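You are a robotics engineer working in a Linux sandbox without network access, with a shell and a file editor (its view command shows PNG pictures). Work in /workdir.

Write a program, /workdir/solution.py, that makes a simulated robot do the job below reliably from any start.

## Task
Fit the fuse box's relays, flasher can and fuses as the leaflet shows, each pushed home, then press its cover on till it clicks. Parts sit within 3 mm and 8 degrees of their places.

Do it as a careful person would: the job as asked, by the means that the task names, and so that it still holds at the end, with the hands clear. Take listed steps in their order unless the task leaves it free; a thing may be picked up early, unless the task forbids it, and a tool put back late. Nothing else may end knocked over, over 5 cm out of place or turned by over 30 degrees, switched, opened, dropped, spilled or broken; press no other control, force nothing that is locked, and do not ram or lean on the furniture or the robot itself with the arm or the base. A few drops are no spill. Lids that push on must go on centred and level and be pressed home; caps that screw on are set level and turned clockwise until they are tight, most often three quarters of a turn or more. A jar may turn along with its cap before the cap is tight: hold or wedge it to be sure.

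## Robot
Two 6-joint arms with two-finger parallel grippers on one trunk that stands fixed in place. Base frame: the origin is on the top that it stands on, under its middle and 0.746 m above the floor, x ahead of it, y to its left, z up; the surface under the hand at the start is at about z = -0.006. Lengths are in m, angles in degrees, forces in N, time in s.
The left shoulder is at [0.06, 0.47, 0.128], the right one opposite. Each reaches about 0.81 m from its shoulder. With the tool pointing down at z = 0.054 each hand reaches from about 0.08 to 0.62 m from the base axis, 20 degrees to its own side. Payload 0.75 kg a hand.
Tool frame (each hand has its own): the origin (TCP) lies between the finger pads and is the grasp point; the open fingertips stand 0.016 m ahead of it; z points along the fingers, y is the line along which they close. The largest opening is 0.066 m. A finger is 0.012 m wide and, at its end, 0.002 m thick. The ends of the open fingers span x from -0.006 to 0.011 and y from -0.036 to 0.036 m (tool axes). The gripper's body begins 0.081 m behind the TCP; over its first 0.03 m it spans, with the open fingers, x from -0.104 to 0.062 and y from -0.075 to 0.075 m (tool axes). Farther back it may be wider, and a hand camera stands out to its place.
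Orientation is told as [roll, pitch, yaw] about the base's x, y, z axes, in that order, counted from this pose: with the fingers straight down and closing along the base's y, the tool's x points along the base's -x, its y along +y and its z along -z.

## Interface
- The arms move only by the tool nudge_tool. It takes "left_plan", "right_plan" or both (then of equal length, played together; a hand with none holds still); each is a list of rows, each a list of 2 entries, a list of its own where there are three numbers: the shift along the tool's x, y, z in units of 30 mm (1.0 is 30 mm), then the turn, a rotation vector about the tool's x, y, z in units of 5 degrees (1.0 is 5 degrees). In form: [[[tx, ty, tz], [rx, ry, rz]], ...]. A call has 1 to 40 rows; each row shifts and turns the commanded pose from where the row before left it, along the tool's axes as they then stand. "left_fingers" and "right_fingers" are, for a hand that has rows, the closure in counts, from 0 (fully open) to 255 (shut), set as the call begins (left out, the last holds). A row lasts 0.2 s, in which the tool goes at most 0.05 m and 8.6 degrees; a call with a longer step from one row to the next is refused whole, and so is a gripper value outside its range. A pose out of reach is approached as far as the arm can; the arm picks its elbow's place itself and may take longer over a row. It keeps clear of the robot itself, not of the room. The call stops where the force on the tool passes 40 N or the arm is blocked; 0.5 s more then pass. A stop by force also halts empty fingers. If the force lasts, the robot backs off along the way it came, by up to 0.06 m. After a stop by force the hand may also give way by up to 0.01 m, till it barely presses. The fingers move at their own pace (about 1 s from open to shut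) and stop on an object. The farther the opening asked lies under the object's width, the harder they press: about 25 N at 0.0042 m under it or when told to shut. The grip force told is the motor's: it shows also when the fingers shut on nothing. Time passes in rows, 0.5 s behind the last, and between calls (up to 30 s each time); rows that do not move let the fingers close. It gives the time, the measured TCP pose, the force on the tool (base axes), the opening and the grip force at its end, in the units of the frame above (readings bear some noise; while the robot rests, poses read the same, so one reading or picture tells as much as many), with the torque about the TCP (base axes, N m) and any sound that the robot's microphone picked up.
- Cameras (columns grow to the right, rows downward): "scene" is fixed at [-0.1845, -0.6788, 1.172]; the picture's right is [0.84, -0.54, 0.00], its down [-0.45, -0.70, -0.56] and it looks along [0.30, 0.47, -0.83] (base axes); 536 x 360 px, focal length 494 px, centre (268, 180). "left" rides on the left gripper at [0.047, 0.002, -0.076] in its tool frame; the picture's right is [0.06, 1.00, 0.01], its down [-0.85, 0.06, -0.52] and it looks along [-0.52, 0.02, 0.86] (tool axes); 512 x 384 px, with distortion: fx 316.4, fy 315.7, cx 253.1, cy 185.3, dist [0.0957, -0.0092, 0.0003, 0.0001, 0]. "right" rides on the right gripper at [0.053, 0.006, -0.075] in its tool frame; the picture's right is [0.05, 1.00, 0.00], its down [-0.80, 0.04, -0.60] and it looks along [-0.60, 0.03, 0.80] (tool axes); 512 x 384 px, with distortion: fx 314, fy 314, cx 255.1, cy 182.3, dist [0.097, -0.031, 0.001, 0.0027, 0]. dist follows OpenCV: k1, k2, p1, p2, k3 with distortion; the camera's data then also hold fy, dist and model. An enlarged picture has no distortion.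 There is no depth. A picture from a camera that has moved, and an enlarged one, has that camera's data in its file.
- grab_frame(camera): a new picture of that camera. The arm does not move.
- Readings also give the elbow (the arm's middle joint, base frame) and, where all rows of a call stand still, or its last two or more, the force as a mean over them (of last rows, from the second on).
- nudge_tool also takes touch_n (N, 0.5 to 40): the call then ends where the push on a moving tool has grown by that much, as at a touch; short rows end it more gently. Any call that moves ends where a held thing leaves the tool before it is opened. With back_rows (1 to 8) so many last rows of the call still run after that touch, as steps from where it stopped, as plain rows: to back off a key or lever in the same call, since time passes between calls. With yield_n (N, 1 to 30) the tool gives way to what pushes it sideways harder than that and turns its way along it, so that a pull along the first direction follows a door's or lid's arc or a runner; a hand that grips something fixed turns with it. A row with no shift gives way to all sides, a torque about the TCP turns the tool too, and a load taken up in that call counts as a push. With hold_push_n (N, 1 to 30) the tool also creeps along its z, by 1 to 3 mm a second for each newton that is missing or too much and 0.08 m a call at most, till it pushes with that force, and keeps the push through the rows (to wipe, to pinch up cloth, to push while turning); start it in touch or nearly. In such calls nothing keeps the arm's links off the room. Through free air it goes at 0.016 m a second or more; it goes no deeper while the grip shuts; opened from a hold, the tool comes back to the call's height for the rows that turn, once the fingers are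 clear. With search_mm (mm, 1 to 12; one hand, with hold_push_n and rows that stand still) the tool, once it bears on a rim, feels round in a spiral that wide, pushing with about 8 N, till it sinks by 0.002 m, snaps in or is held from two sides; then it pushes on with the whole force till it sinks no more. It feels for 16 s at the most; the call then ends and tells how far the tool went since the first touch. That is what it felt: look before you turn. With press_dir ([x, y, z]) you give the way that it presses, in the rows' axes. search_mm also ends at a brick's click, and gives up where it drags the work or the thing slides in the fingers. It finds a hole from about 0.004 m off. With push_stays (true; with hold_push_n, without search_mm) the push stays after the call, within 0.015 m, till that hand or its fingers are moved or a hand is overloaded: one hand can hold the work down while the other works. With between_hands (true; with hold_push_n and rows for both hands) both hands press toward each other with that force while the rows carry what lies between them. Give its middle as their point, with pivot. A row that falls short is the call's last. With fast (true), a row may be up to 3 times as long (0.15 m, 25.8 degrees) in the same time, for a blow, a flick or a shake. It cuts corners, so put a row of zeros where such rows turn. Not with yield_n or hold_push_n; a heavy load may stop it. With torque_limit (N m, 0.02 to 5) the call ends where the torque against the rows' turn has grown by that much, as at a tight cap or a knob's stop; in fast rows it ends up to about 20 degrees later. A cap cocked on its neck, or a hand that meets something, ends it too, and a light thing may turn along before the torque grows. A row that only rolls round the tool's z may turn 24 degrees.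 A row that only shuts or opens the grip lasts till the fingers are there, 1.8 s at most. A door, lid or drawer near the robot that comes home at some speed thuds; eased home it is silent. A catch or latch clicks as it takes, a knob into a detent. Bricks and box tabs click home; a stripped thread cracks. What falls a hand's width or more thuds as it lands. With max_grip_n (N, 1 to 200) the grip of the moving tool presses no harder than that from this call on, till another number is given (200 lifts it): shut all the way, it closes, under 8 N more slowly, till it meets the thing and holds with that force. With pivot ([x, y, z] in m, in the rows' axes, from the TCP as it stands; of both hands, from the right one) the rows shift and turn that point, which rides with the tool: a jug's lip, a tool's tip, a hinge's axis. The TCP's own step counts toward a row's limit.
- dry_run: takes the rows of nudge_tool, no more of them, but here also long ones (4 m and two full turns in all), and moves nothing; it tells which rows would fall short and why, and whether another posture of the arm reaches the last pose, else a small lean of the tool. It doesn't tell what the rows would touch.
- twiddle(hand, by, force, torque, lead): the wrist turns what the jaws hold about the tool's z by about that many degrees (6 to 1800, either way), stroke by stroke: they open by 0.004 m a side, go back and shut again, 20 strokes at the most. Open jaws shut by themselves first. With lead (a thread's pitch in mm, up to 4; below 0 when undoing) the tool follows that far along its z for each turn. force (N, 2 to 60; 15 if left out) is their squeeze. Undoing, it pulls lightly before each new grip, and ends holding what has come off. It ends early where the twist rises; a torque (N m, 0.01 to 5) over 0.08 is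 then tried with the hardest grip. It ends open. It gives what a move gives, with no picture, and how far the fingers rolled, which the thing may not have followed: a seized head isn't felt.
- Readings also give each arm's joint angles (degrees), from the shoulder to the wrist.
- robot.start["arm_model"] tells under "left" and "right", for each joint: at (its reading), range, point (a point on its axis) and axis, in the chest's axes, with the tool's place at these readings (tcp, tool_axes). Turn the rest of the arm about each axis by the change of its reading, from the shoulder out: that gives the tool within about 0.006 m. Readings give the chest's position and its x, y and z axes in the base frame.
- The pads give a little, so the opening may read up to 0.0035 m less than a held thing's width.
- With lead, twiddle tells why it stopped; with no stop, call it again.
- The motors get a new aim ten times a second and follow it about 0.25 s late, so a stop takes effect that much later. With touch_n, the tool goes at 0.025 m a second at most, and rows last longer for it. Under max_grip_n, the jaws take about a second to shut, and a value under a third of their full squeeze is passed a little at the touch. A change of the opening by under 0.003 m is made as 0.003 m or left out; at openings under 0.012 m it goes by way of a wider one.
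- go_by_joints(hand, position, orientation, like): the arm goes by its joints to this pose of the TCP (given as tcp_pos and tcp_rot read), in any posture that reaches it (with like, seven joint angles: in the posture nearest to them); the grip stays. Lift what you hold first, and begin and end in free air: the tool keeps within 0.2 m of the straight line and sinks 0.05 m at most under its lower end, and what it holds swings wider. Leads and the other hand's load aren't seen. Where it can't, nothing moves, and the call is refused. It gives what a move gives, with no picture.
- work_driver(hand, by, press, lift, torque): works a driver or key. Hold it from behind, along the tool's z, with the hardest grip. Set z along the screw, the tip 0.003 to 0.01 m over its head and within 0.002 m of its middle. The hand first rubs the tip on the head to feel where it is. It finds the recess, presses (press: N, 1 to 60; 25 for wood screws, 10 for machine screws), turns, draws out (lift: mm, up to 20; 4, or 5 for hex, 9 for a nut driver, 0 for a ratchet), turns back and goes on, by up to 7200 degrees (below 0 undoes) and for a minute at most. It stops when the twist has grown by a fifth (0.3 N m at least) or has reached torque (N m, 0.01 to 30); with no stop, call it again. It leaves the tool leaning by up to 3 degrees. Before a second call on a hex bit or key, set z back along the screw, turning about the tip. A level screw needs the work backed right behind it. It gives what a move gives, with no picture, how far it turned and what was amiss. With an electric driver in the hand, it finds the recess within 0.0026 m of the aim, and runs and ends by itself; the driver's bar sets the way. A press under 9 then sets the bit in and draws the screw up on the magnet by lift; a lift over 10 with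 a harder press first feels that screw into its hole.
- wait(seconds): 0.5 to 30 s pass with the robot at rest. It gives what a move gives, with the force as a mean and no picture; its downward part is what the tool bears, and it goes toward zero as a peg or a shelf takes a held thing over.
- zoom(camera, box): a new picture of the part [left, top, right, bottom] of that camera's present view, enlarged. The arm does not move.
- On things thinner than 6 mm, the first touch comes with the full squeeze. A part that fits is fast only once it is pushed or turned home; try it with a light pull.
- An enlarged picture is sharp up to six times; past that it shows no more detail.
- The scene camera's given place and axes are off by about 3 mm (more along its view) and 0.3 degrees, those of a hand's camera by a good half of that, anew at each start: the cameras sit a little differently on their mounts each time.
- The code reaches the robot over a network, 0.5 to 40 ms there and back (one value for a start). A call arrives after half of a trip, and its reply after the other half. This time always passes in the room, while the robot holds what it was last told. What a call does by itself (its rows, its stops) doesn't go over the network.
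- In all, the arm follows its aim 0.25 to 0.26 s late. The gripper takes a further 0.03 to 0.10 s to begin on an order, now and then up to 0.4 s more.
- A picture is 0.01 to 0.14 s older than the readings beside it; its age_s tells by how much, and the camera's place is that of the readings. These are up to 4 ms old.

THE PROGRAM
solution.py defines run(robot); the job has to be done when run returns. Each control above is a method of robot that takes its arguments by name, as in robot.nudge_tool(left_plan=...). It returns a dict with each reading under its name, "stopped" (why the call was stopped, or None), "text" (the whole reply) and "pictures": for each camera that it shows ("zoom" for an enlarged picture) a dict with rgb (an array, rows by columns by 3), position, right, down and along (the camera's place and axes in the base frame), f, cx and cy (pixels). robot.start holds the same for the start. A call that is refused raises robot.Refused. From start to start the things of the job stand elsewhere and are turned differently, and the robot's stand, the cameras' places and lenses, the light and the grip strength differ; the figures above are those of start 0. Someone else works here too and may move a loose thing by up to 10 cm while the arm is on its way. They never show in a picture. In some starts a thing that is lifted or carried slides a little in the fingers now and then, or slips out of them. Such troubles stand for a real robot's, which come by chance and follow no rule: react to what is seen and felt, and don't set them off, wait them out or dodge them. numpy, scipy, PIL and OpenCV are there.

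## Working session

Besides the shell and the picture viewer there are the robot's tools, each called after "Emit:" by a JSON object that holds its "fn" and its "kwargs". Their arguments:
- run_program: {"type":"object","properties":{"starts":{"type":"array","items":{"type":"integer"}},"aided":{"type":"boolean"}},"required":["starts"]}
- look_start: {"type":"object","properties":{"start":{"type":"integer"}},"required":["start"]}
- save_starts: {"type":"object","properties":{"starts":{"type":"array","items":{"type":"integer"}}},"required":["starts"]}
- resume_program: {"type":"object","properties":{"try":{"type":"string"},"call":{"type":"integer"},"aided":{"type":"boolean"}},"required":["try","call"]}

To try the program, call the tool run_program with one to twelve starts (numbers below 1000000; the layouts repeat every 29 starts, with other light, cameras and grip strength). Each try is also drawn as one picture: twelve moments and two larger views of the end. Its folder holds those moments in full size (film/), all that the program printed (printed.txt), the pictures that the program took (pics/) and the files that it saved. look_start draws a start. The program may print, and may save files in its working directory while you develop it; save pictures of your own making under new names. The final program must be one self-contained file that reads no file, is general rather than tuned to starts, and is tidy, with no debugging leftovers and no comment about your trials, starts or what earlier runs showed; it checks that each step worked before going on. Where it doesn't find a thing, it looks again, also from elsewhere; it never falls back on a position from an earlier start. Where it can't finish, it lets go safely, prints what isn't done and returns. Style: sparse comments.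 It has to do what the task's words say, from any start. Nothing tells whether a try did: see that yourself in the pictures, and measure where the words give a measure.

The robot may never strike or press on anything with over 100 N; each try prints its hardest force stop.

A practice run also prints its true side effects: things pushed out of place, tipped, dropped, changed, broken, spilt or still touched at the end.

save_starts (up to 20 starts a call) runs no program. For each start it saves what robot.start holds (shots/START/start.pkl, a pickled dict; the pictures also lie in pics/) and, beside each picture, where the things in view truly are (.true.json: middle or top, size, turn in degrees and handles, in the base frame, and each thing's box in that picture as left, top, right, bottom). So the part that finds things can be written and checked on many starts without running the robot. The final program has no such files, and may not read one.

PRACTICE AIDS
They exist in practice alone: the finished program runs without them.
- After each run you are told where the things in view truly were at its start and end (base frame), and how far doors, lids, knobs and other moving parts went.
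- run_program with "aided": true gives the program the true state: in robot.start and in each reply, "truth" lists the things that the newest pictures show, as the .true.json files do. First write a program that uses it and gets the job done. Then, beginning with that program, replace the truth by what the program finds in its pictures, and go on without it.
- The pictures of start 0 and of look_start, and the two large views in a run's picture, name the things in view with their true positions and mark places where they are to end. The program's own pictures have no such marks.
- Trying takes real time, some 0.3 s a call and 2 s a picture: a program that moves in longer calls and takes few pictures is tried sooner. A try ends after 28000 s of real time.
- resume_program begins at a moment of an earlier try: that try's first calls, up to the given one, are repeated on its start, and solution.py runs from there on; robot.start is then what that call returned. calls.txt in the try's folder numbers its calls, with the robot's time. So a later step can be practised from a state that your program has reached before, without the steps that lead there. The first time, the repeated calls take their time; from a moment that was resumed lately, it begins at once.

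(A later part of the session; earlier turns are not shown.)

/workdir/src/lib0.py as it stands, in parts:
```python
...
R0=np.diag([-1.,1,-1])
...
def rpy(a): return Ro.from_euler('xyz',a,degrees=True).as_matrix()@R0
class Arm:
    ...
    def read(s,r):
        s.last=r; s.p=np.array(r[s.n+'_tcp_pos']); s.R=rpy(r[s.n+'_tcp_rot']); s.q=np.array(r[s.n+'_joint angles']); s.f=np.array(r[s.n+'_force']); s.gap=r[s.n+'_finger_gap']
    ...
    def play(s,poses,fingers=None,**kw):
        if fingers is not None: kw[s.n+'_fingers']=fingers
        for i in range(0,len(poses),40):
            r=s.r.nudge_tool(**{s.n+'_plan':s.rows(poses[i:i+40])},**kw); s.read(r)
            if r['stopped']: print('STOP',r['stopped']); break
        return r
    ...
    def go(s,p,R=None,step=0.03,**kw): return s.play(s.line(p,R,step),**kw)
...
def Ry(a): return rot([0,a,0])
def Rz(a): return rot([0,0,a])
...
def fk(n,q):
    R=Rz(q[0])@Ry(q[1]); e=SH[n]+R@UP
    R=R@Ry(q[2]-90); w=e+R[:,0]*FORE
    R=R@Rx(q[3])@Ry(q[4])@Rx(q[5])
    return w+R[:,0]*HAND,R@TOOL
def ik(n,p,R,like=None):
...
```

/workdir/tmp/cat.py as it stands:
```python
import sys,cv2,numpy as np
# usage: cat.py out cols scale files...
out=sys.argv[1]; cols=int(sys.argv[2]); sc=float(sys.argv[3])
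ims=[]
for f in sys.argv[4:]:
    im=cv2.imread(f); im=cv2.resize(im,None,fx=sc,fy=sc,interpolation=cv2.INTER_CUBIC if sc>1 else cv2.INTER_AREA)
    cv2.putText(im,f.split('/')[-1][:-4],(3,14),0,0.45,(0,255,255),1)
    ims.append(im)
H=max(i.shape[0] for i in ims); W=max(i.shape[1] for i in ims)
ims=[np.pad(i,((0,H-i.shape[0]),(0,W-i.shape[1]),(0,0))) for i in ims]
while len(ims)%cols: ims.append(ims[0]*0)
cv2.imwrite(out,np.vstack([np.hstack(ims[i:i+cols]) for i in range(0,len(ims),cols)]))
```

```bash
cd /workdir; python3 - <<'E'
exec(open('/workdir/src/lib0.py').read())
np.set_printoptions(suppress=True,linewidth=250,precision=3)
log,pics=pickle.load(open('/workdir/runs/007_start9/e2.pkl','rb'))
for i in list(range(20,55,1))+list(range(165,200))+list(range(240,275,2)):
    l=log[i]; p,R=fk('right',l[1]); B=Rz(l[1][0]); qa=ik('right',l[2],l[3])
    f=lambda v,s:' '.join('%4d'%x for x in np.round(np.array(v)*s))
    print(l[0],'|',f(B.T@(l[2]-p),1e4),'|',f(l[1]-qa,100),'|',f(B.T@l[5],10),'|',f(B.T@l[6],100))
E
```

```text
0 |    1  -21   21 |   12   25    2   33   -1  -38 |  -14    2   15 |    8    7    0
0 |    1  -19   21 |    9   24    3   33   -2  -44 |  -14   -5    3 |    6    8    0
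0 |    3  -19   23 |   10   21   13   33   -8  -36 |  -11    4    7 |    4    6   -1
0 |    4  -17   23 |    7   20   13   33   -8  -42 |   -8    1    5 |    4    6    0
0 |    4  -19   23 |   10   20   13   33   -8  -42 |  -12   -5    5 |    5    4    1
0 |    4  -17   23 |    7   20   13   33   -8  -42 |   -8   -5    0 |    4   11    3
0 |    4  -15   23 |    4   20   13   33   -8  -42 |   -9   -6    8 |    3    9   -1
0 |    4  -12   23 |    1   20   13   33   -8  -42 |   -2   -4   16 |    8    7   -3
0 |    4  -10   23 |   -2   20   13   33   -8  -42 |   -7   -4    3 |    4    4   -1
0 |    4   -7   23 |   -5   20   13   33   -8  -42 |   -4    0    9 |    3   12   -5
0 |    4   -5   23 |   -8   20   13   33   -8  -42 |   -4    2    6 |    6   10    0
0 |    4   -2   23 |  -11   20   13   33   -8  -42 |   -7    7   11 |    0    9    1
0 |    4    0   23 |  -14   20   13   33   -8  -42 |   -5    3   15 |    4    7   -2
0 |    4    2   23 |  -17   20   13   33   -8  -32 |  -17   -3   -4 |    4   -1    0
0 |    4    5   23 |  -20   20   13   33   -8  -32 |    2   -4    5 |    6   11    1
0 |    3   -2   23 |  -12   21   12   33   -7  -21 |  -20    5    5 |    6    7   -1
0 |    3    1   23 |  -15   21   12   33   -7  -21 |    7    1   18 |    8   10   -6
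0 |    3    3   23 |  -18   21   12   33   -7  -21 |    1    2    3 |    7    9    0
0 |    3    6   23 |  -21   21   12   33   -7  -21 |    8   -8   11 |    7    6   -3
0 |    3    8   23 |  -24   21   12   33   -7  -21 |   -7   -1   12 |    7   10   -3
0 |    2    5   22 |  -21   23    7   33   -4  -15 |    6    1   -3 |    4    2    1
0 |    2    8   21 |  -24   22    6   33   -3  -15 |    4    9    3 |    6   -4    1
0 |    2   10   21 |  -27   22    6   33   -3  -15 |   -1   -3    0 |    4    1   -3
0 |    1   12   21 |  -29   24    3   33   -2  -14 |  -11    0   -3 |    4   -5   -4
0 |    2    8   23 |  -24   24    7   33   -6   -6 |  -34    2   -8 |    4   -9    0
0 |    2   10   23 |  -26   23    9   33   -6   -5 |  -31    3   -2 |    5   -8   -1
0 |    2   11   23 |  -32   27    3   43    0  -40 |   -8   -1    0 |    4    2    0
0 |    2    7   23 |  -27   25    5   43   -1  -32 |    6    4   15 |    4   11   -1
0 |    2   10   23 |  -30   25    5   43   -1  -32 |   14    4   15 |    4   13   -1
0 |    2   12   23 |  -33   25    5   43   -1  -32 |   12   -2    4 |    3   16   -4
0 |    2   14   23 |  -36   25    5   43   -1  -32 |    2    4   13 |    6   14   -2
0 |    2   11   23 |  -32   25    5   43   -1  -35 |   15   -1    5 |    6   17   -1
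0 |    2   14   23 |  -35   25    5   43   -1  -35 |   16    1   16 |    5   20   -2
0 |    2   16   23 |  -38   25    5   43   -1  -35 |   11    4   12 |    5   13    3
0 |    2   19   23 |  -41   25    5   43   -1  -35 |    9   -6   16 |    6   14   -2
3 |  -13   -5  -63 |   -9  -73   -8   36  -25   -9 |   -1    6  -23 |   -5    2    0
3 |  -13  -10  -63 |   -9  -73   -8   51  -25   -9 |   -3   -3  -13 |   -5   -1    3
3 |  -13  -15  -63 |   -9  -73   -8   66  -25   -9 |   -8   -5  -18 |   -5   -2   -1
3 |  -13   -2  -64 |   -8  -76   -4   26  -27   -6 |   10    5   -2 |   -1   15    4
3 |  -13   -7  -64 |   -6  -70  -14   37  -15    7 |    1   -9  -22 |   -5    6    0
3 |  -13  -13  -64 |   -6  -70  -14   52  -15    7 |    5    2  -11 |   -4   13    3
3 |  -10  -18  -64 |   -6  -74   -7   67  -17    7 |   45   -4   -2 |   -7   17    2
3 |   -7   -4  -62 |   -9  -73   -6   32   -9  -15 |   31   -9    1 |   -8   14    2
3 |   -6   -7  -62 |  -10  -74   -5   47   -9  -17 |   37   -1   -2 |   -4   16    0
3 |   -7  -13  -62 |  -10  -74   -5   62   -9  -17 |   38   -6   -1 |   -4   14    5
3 |   -3  -18  -62 |   -8  -74   -4   73    0  -13 |   70    1    6 |   -3   14   -2
3 |    2   -7  -62 |   -7  -75   -1   38    9  -12 |   63    6    3 |   -2   17    0
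3 |    2  -12  -63 |   -8  -78    1   53    9  -13 |   53    0   -3 |   -3   15    2
3 |    2  -17  -63 |   -8  -78    1   68    9  -13 |   64    2    2 |   -8   13    1
3 |    1   -4  -64 |   -7  -77   -4   27   11    0 |    6    2  -18 |   -5  -15   -1
3 |    1   -7  -64 |   -6  -79    0   33    6   -7 |   13    2  -16 |   -4  -15    2
3 |    1  -12  -65 |   -6  -79    0   48    6   -7 |   22    7  -13 |   -4  -13    3
3 |    1  -17  -65 |   -6  -79    0   63    6   -7 |   14   -2  -18 |   -3  -16   -3
3 |    1  -22  -65 |   -6  -79    0   78    6   -7 |    3   -2  -13 |   -1  -16    2
3 |   -5   -7  -63 |   -4  -71  -11   29    2   -2 |   12    1  -25 |   -5  -14    0
3 |   -4  -11  -64 |   -3  -68  -15   39   13    0 |   63    4    5 |   -4   18    6
3 |   -4  -16  -64 |   -3  -68  -15   54   13    0 |   48   -4   -4 |   -3   17    2
3 |   -5  -20  -70 |   -6  -74  -18   74   12   -4 |   63   -2    0 |   -3   15    2
3 |   -5   -3  -72 |  -15  -75  -22   43   20  -13 |   53   -8    7 |   -3   15   -1
3 |   -4   -6  -73 |  -16  -76  -21   58   19  -15 |   63    4    3 |   -7   15    2
3 |   -2   -2  -74 |  -13  -75  -25   38   33  -11 |   60   -4   -4 |   -3   18   -1
3 |   -1    3  -74 |  -13  -76  -24   23   32   -1 |   52    6   -4 |   -7    5   -1
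3 |   -3   -1  -72 |  -13  -72  -25   31   28   -5 |   41   -6   -9 |    8    0    2
3 |   -3    5  -72 |  -13  -72  -25   16   28   -5 |   63   10   -6 |    2    4   -2
3 |   -3   10  -71 |  -13  -72  -25    1   28   -5 |   65    3   -9 |    4    2    0
3 |   -2    8  -71 |  -14  -74  -21    9   25   -1 |   66    4   -9 |    4    3    0
3 |   -2   14  -71 |  -14  -74  -21   -6   25   -1 |   59    5   -7 |    8    5    2
3 |   -2   10  -72 |  -14  -77  -19    2   24   -5 |   56   -1   -4 |    9    5   -2
3 |   -2    9  -72 |  -10  -73  -26   -3   32   -4 |   60    8   -5 |    4    5   -1
3 |   -1   10  -74 |  -15  -76  -25    4   32   -3 |   25    0  -16 |    4   -1   -1
4 |    1   -5  -67 |    2  -67  -27   11   42    9 |   69    2  -20 |   -4   -8    0
4 |   -6   -8  -68 |   -2  -66  -30   27   25    2 |   22   -8  -18 |    4  -19    2
4 |   -1   -9  -68 |    0  -65  -32   27   41    4 |   51   -2   -3 |    3   -4    1
4 |   -6   -9  -68 |   -1  -67  -29   27   24    3 |   38    3  -15 |    1   -3   -4
4 |  -11   -9  -68 |   -1  -67  -29   27    8    3 |   33   -3   -1 |    3   -3    2
4 |  -18   -9  -68 |    0  -65  -32   27   -7    4 |    6   -2  -21 |    8  -12    3
4 |  -16   -7  -60 |    4  -67  -13   10  -26   12 |   15    3  -17 |   -8   13   -2
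4 |   -6   -6  -61 |    3  -67  -15   11    4   10 |   61    1    7 |   -6   18    0
4 |  -11   -6  -61 |    3  -69  -12   11  -13   10 |   32   -3  -10 |   -6   11    6
4 |  -16   -6  -61 |    3  -69  -12   11  -29   10 |    4    4   -8 |   -3    1   -3
4 |  -12   -5  -51 |    1  -69    9   12  -43    7 |   -9   -6  -10 |   -3   -3    1
4 |    6   -6  -44 |    2  -65   17   15   -4    8 |   49    3    8 |   -4   16   -2
4 |    1   -7  -45 |    2  -68   19   15  -19    8 |   53   11    3 |   -4   12   -2
4 |   -5   -7  -44 |    3  -66   18   15  -36    9 |   45   -2   -5 |   -5    9   -1
4 |  -11   -7  -44 |    3  -66   18   15  -52    9 |   19   -5    2 |   -5    2    2
4 |  -15   -7  -44 |    4  -61   11   11  -56   11 |  -15   -3  -15 |   -2   -4    2
4 |  -20   -4  -44 |    1  -63   14   11  -74    8 |    4    3   -1 |   -4   19    3
4 |    1   -4  -46 |    2  -64   11    9  -10    9 |   55   -5   12 |   -5   19    1
```

```bash
cd /workdir; python3 - <<'E'
exec(open('/workdir/src/lib0.py').read())
np.set_printoptions(suppress=True,linewidth=250,precision=3)
log,pics=pickle.load(open('/workdir/runs/007_start9/e2.pkl','rb'))
E=np.array([l[1]-ik('right',l[2],l[3]) for l in log]); W=np.array([np.r_[Rz(l[1][0]).T@l[5],Rz(l[1][0]).T@l[6]] for l in log])
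A=np.c_[E,np.ones(len(E))]; C=np.linalg.lstsq(A,W,rcond=None)[0]
print(C.T); print((W-A@C).std(0), W.std(0))
E
```

```text
[[-0.915 -3.603  5.654  2.666  9.291  3.305  0.075]
 [-0.731  0.003  0.31  -0.381  0.02   0.272  0.122]
 [ 0.598  1.428  2.757  1.129  2.342  1.012  0.164]
 [ 0.067  0.056 -0.012 -0.066  0.062 -0.056  0.049]
 [-0.024  0.038  0.075  0.193  0.083  0.158  0.007]
 [ 0.016 -0.009  0.007  0.022 -0.013  0.029 -0.006]]
[1.848 0.472 0.828 0.039 0.107 0.021] [2.999 0.481 1.128 0.049 0.113 0.023]
```

```bash
cd /workdir; cat > src/e3.py <<'E'
def run(robot):
    L=Arm(robot,'left'); A=Arm(robot,'right'); log=[]; rng=np.random.default_rng(0); pics=[]
    L.go([0.2,0.35,0.25])
    R=rpy([0,0,0]); p0=np.array([0.25,-0.05,0.10]); Z=np.array([0,0,1.])
    A.go(p0,R)
    for v,prof in enumerate(([20,20,15,10,5,0],[20,10,0],[20,20,0],[15,15,12,9,6,3,0])):
        for k in range(12):
            p=p0+rng.uniform(-0.002,0.002,3)
            A.play([(p+Z*h/1000,R) for h in prof]); log.append((v,p,R,A.p,A.R))
    for v,amp in ((4,1.0),(5,0.6)):
        for k in range(12):
            p=p0+rng.uniform(-0.002,0.002,3); q=ik('right',p,R); d=np.array([0.6,1.6,1.0,1.5,1.5,1.5])*amp*np.array([1,-1,1,1,1,1])
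            A.play([fk('right',q+d*a) for a in (1,-0.8,0.6,-0.45,0.3,0)]); log.append((v,p,R,A.p,A.R))
    A.go(p0+0.03*Z); A.go(p0+0.02*Z)
    for k in range(12):
        A.go(A.cp-0.003*Z); log.append((6,A.cp,R,A.p,A.R))
    for k in range(12):
        A.go(A.cp+0.003*Z); log.append((7,A.cp,R,A.p,A.R))
    pickle.dump(log,open('e3.pkl','wb'))
E
cat src/lib0.py src/e3.py > solution.py
```

```text
(no output)
```

Emit:
{"fn": "run_program", "kwargs": {"starts": [9]}}

```text
start 9: the program ran to its end; ended at 134 s after 100 calls; force stops 0; side effects: none; picture: runs/008_start9/film.png
truly, at the start (base frame, m): fuse box middle [0.25, -0.016, 0.01], turned -82.0 degrees; red fuse middle [0.055, 0.093, -0.001], turned 22.0 degrees; yellow fuse middle [0.386, 0.181, -0.001], turned 119.0 degrees; yellow fuse middle [0.451, -0.003, -0.001], turned -148.0 degrees; green fuse middle [0.16, -0.044, -0.001], turned -46.0 degrees; blue fuse middle [0.161, -0.147, -0.001], turned 119.0 degrees; orange fuse middle [0.144, 0.087, -0.001], turned -36.0 degrees; green fuse middle [0.442, 0.089, -0.001], turned -1.0 degrees; yellow fuse middle [0.385, 0.233, -0.001], turned 63.0 degrees; orange fuse middle [0.384, 0.295, -0.001], turned 73.0 degrees; black relay middle [0.379, -0.27, 0.009], turned -47.0 degrees; white relay middle [0.284, -0.336, 0.009], turned 166.0 degrees; black relay middle [0.478, -0.091, 0.009], turned -123.0 degrees; flasher can middle [0.204, -0.294, 0.009], turned -34.0 degrees; black relay middle [0.138, -0.241, 0.009], turned -46.0 degrees; fuse box cover middle [0.363, 0.014, 0.025], turned -81.0 degrees
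truly, at the end (base frame, m): fuse box middle [0.25, -0.016, 0.01], turned -82.0 degrees; red fuse middle [0.055, 0.093, -0.001], turned 22.0 degrees; yellow fuse middle [0.386, 0.181, -0.001], turned 119.0 degrees; yellow fuse middle [0.451, -0.003, -0.001], turned -148.0 degrees; green fuse middle [0.16, -0.044, -0.001], turned -46.0 degrees; blue fuse middle [0.161, -0.147, -0.001], turned 119.0 degrees; orange fuse middle [0.144, 0.087, -0.001], turned -36.0 degrees; green fuse middle [0.442, 0.089, -0.001], turned -1.0 degrees; yellow fuse middle [0.385, 0.233, -0.001], turned 63.0 degrees; orange fuse middle [0.384, 0.295, -0.001], turned 73.0 degrees; black relay middle [0.379, -0.27, 0.009], turned -47.0 degrees; white relay middle [0.284, -0.336, 0.009], turned 166.0 degrees; black relay middle [0.478, -0.091, 0.009], turned -123.0 degrees; flasher can middle [0.204, -0.294, 0.009], turned -34.0 degrees; black relay middle [0.138, -0.241, 0.009], turned -46.0 degrees; fuse box cover middle [0.363, 0.014, 0.025], turned -81.0 degrees
```

```bash
cd /workdir; python3 - <<'E'
exec(open('/workdir/src/lib0.py').read())
import glob
np.set_printoptions(suppress=True,linewidth=250,precision=2)
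log=pickle.load(open(sorted(glob.glob('/workdir/runs/*/e3.pkl'))[-1],'rb'))
B=Rz(65.7)
for v in range(8):
    L=[l for l in log if l[0]==v]
    e=np.array([B.T@(l[3]-l[1]) for l in L])*1000; dq=np.array([ik('right',l[1],l[2])-ik('right',l[3],l[4]) for l in L])
    print(v,'mean',e.mean(0),'std',e.std(0),'dq',dq.mean(0),dq.std(0))
    print(e.T.round(1))
E
```

```text
0 mean [1.19 0.16 3.09] std [0.56 0.92 1.77] dq [-0.14  0.05  0.53  0.28 -0.41 -0.41] [0.11 0.24 0.17 0.03 0.09 0.09]
[[ 1.5  0.5  1.   1.7  2.2  0.8  2.   0.8  0.2  1.1  1.5  1. ]
 [ 1.3 -1.2  0.5  0.5  1.7 -1.5  0.  -1.   0.6  0.7  0.2  0.1]
 [ 5.2  4.   5.8  4.7  0.9  3.   2.8  0.7 -0.2  4.   3.1  3. ]]
1 mean [ 1.04 -0.42  2.3 ] std [0.67 0.88 1.74] dq [-0.06 -0.05  0.54  0.28 -0.45 -0.37] [0.11 0.17 0.19 0.03 0.1  0.11]
[[ 0.7  0.6  0.6  1.8  1.6  1.9  1.2  1.7 -0.6  0.7  0.8  1.3]
 [-1.  -1.   0.2  1.5 -1.7 -1.1  0.4  0.5 -0.7 -0.2 -1.3 -0.6]
 [ 3.1  2.1  1.5  3.3  3.6  5.8  0.1  2.8 -0.7  0.6  4.   1.4]]
2 mean [ 0.94 -0.64  3.08] std [0.59 0.88 1.65] dq [-0.05 -0.01  0.63  0.3  -0.61 -0.35] [0.11 0.18 0.17 0.03 0.13 0.13]
[[ 1.6  0.4  1.1 -0.   0.8  0.7  1.3  0.9  0.5  0.6  1.2  2.3]
 [ 0.   0.4  1.1 -0.7 -1.3 -0.3 -1.7 -1.4 -2.  -0.1 -0.9 -0.9]
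 [ 5.4  1.9  3.9  1.1  3.2  2.   6.4  4.2  1.5  1.6  4.1  1.8]]
3 mean [ 1.27 -0.33  1.6 ] std [0.42 1.07 1.29] dq [-0.08 -0.19  0.62  0.28 -0.48 -0.35] [0.14 0.14 0.11 0.03 0.08 0.14]
[[ 1.4  1.7  0.8  2.   1.   1.3  0.8  1.3  2.   0.8  0.8  1.2]
 [-1.2 -1.3  0.6 -1.4  0.3  0.7  1.3 -1.5  0.4 -1.3  0.9 -1.5]
 [ 1.3  2.1  0.7  2.9 -0.2  0.2  0.1  1.5  3.7  1.8  1.1  3.8]]
4 mean [-0.33 -0.45 -0.81] std [0.79 0.51 1.01] dq [-0.05 -0.22  0.19  0.24 -0.33 -0.18] [0.06 0.13 0.28 0.08 0.2  0.08]
[[-2.1 -0.1 -0.1 -1.2  1.1  0.4 -0.7  0.6 -0.6 -0.4 -0.7 -0.4]
 [ 0.6 -0.5  0.  -0.1 -0.6 -0.5 -0.9 -1.5 -0.3 -0.7 -0.4 -0.4]
 [-1.2 -0.5 -1.8 -3.2  0.9 -1.6 -0.3 -0.9  0.1 -0.3 -0.6 -0.4]]
5 mean [-0.18  0.25 -2.  ] std [0.89 0.51 1.5 ] dq [-0.09 -0.34  0.15  0.13 -0.22 -0.15] [0.06 0.23 0.24 0.04 0.15 0.11]
[[ 0.3 -0.1  0.3  1.3 -0.1  0.1 -1.9  0.5 -2.  -0.4  0.2 -0.2]
 [ 0.1  0.4 -0.   0.1 -0.3  0.2 -0.1 -0.3  1.   0.   0.4  1.6]
 [-2.  -2.  -0.6 -3.2 -4.5 -3.6  0.   0.4 -2.7 -2.7 -0.3 -2.9]]
6 mean [0.72 0.02 5.04] std [0.49 0.12 2.44] dq [-0.07  0.31  0.51  0.16 -0.55 -0.21] [0.02 0.26 0.11 0.03 0.07 0.03]
[[-0.1  0.1  0.3  0.2  0.9  1.   1.   0.8  1.5  0.8  1.5  0.7]
 [ 0.2  0.2  0.1  0.1  0.2  0.   0.  -0.1 -0.1 -0.1 -0.2 -0. ]
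 [-0.1  1.6  2.5  3.4  5.1  7.1  7.   6.3  7.2  7.   6.4  7. ]]
7 mean [-1.72  0.02 -5.25] std [0.82 0.14 4.19] dq [-0.07 -0.46 -0.31  0.16 -0.01 -0.21] [0.02 0.5  0.2  0.02 0.1  0.02]
[[ 0.4 -1.1 -2.2 -2.1 -2.3 -2.4 -2.7 -1.9 -2.4 -1.2 -1.5 -1.1]
 [-0.1 -0.2 -0.1  0.  -0.2 -0.1 -0.   0.1  0.2  0.1  0.1  0.3]
 [ 3.8  0.6 -1.6 -3.  -4.5 -6.1 -7.6 -7.6 -9.  -9.1 -9.2 -9.7]]
```

```bash
cd /workdir; cat >> src/lib0.py <<'E'
def camT(pic): return np.array(pic['position']),np.c_[pic['right'],pic['down'],pic['along']]
def mount(robot,n):
    s=robot.start; R=rpy(s[n+'_tcp_rot']); c,C=camT(s['pictures'][n]); return R.T@(c-s[n+'_tcp_pos']),R.T@C
def zoom_at(robot,A,X,half):
    c,C=mount(robot,A.n); p=robot.start['pictures'][A.n]; d=(A.R@C).T@(np.array(X)-A.p-A.R@c)
    u=p['cx']+p['f']*d[0]/d[2]; v=p['cy']+p['f']*d[1]/d[2]; h=p['f']*half/d[2]
    b=[max(0,int(u-h*4/3)),max(0,int(v-h)),min(512,int(u+h*4/3)),min(384,int(v+h))]
    return dict(robot.zoom(camera=A.n,box=b)['pictures']['zoom'],p=A.p,R=A.R,q=A.q,gap=A.gap)
E
cat > src/e4.py <<'E'
def run(robot):
    L=Arm(robot,'left'); A=Arm(robot,'right'); pics=[]
    def view(A,X,a,d,halves):
        X=np.array(X); R=Rz(a[2])@Ry(a[1])@R0; c,C=mount(robot,A.n)
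        ray=C@np.array([0,-0.3,1]); ray/=np.linalg.norm(ray)
        p=X-R@(c+ray*d)
        A.go(A.cp+[0,0,max(0,0.15-A.cp[2])]); A.go([p[0],p[1],max(p[2],0.15)],R); A.go(p)
        for h in halves: pics.append(zoom_at(robot,A,X,h))
    view(L,[0.384,0.295,0],[0,20,-17],0.15,[0.03])
    view(L,[0.384,0.295,0],[0,-35,73],0.17,[0.03])
    view(L,[0.384,0.295,0],[0,-35,-17],0.17,[0.03])
    view(L,[0.384,0.295,0],[0,-35,-80],0.17,[0.03])
    L.go([0.3,0.35,0.25]); L.go([0.2,0.35,0.25],R0)
    view(A,[0.25,-0.016,0.024],[0,20,8],0.28,[0.1])
    view(A,[0.25,-0.05,0.024],[0,20,8],0.16,[0.06,0.02])
    view(A,[0.26,-0.10,0.024],[0,-35,98],0.2,[0.05])
    view(A,[0.22,-0.08,0.024],[0,-35,8],0.2,[0.05])
    for X,y in (([0.284,-0.336,0.009],-14),([0.204,-0.294,0.009],-34)):
        view(A,X,[0,20,y],0.16,[0.032]); view(A,X,[0,-35,y],0.2,[0.032]); view(A,X,[0,-35,y+90],0.2,[0.032]); view(A,X,[0,-25,y+150],0.2,[0.032]); A.go(A.cp+[0,0,0.1],rpy([0,0,60]))
    view(A,[0.379,-0.27,0.009],[0,-35,-20],0.2,[0.032])
    pickle.dump(pics,open('e4.pkl','wb'))
E
cat src/lib0.py src/e4.py > solution.py
```

```text
(no output)
```

Emit:
{"fn": "run_program", "kwargs": {"starts": [9]}}

```text
start 9: the program ran to its end; ended at 89 s after 73 calls; force stops 0; side effects: none; picture: runs/009_start9/film.png
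truly, at the start (base frame, m): fuse box middle [0.25, -0.016, 0.01], turned -82.0 degrees; red fuse middle [0.055, 0.093, -0.001], turned 22.0 degrees; yellow fuse middle [0.386, 0.181, -0.001], turned 119.0 degrees; yellow fuse middle [0.451, -0.003, -0.001], turned -148.0 degrees; green fuse middle [0.16, -0.044, -0.001], turned -46.0 degrees; blue fuse middle [0.161, -0.147, -0.001], turned 119.0 degrees; orange fuse middle [0.144, 0.087, -0.001], turned -36.0 degrees; green fuse middle [0.442, 0.089, -0.001], turned -1.0 degrees; yellow fuse middle [0.385, 0.233, -0.001], turned 63.0 degrees; orange fuse middle [0.384, 0.295, -0.001], turned 73.0 degrees; black relay middle [0.379, -0.27, 0.009], turned -47.0 degrees; white relay middle [0.284, -0.336, 0.009], turned 166.0 degrees; black relay middle [0.478, -0.091, 0.009], turned -123.0 degrees; flasher can middle [0.204, -0.294, 0.009], turned -34.0 degrees; black relay middle [0.138, -0.241, 0.009], turned -46.0 degrees; fuse box cover middle [0.363, 0.014, 0.025], turned -81.0 degrees
truly, at the end (base frame, m): fuse box middle [0.25, -0.016, 0.01], turned -82.0 degrees; red fuse middle [0.055, 0.093, -0.001], turned 22.0 degrees; yellow fuse middle [0.386, 0.181, -0.001], turned 119.0 degrees; yellow fuse middle [0.451, -0.003, -0.001], turned -148.0 degrees; green fuse middle [0.16, -0.044, -0.001], turned -46.0 degrees; blue fuse middle [0.161, -0.147, -0.001], turned 119.0 degrees; orange fuse middle [0.144, 0.087, -0.001], turned -36.0 degrees; green fuse middle [0.442, 0.089, -0.001], turned -1.0 degrees; yellow fuse middle [0.385, 0.233, -0.001], turned 63.0 degrees; orange fuse middle [0.384, 0.295, -0.001], turned 73.0 degrees; black relay middle [0.379, -0.27, 0.009], turned -47.0 degrees;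 white relay middle [0.284, -0.336, 0.009], turned 166.0 degrees; black relay middle [0.478, -0.091, 0.009], turned -123.0 degrees; flasher can middle [0.204, -0.294, 0.009], turned -34.0 degrees; black relay middle [0.138, -0.241, 0.009], turned -46.0 degrees; fuse box cover middle [0.363, 0.014, 0.025], turned -81.0 degrees
```

```bash
cd /workdir; python3 tmp/cat.py tmp/m.png 4 0.95 runs/009_start9/pics/*_zoom.png
```

```text
(no output)
```

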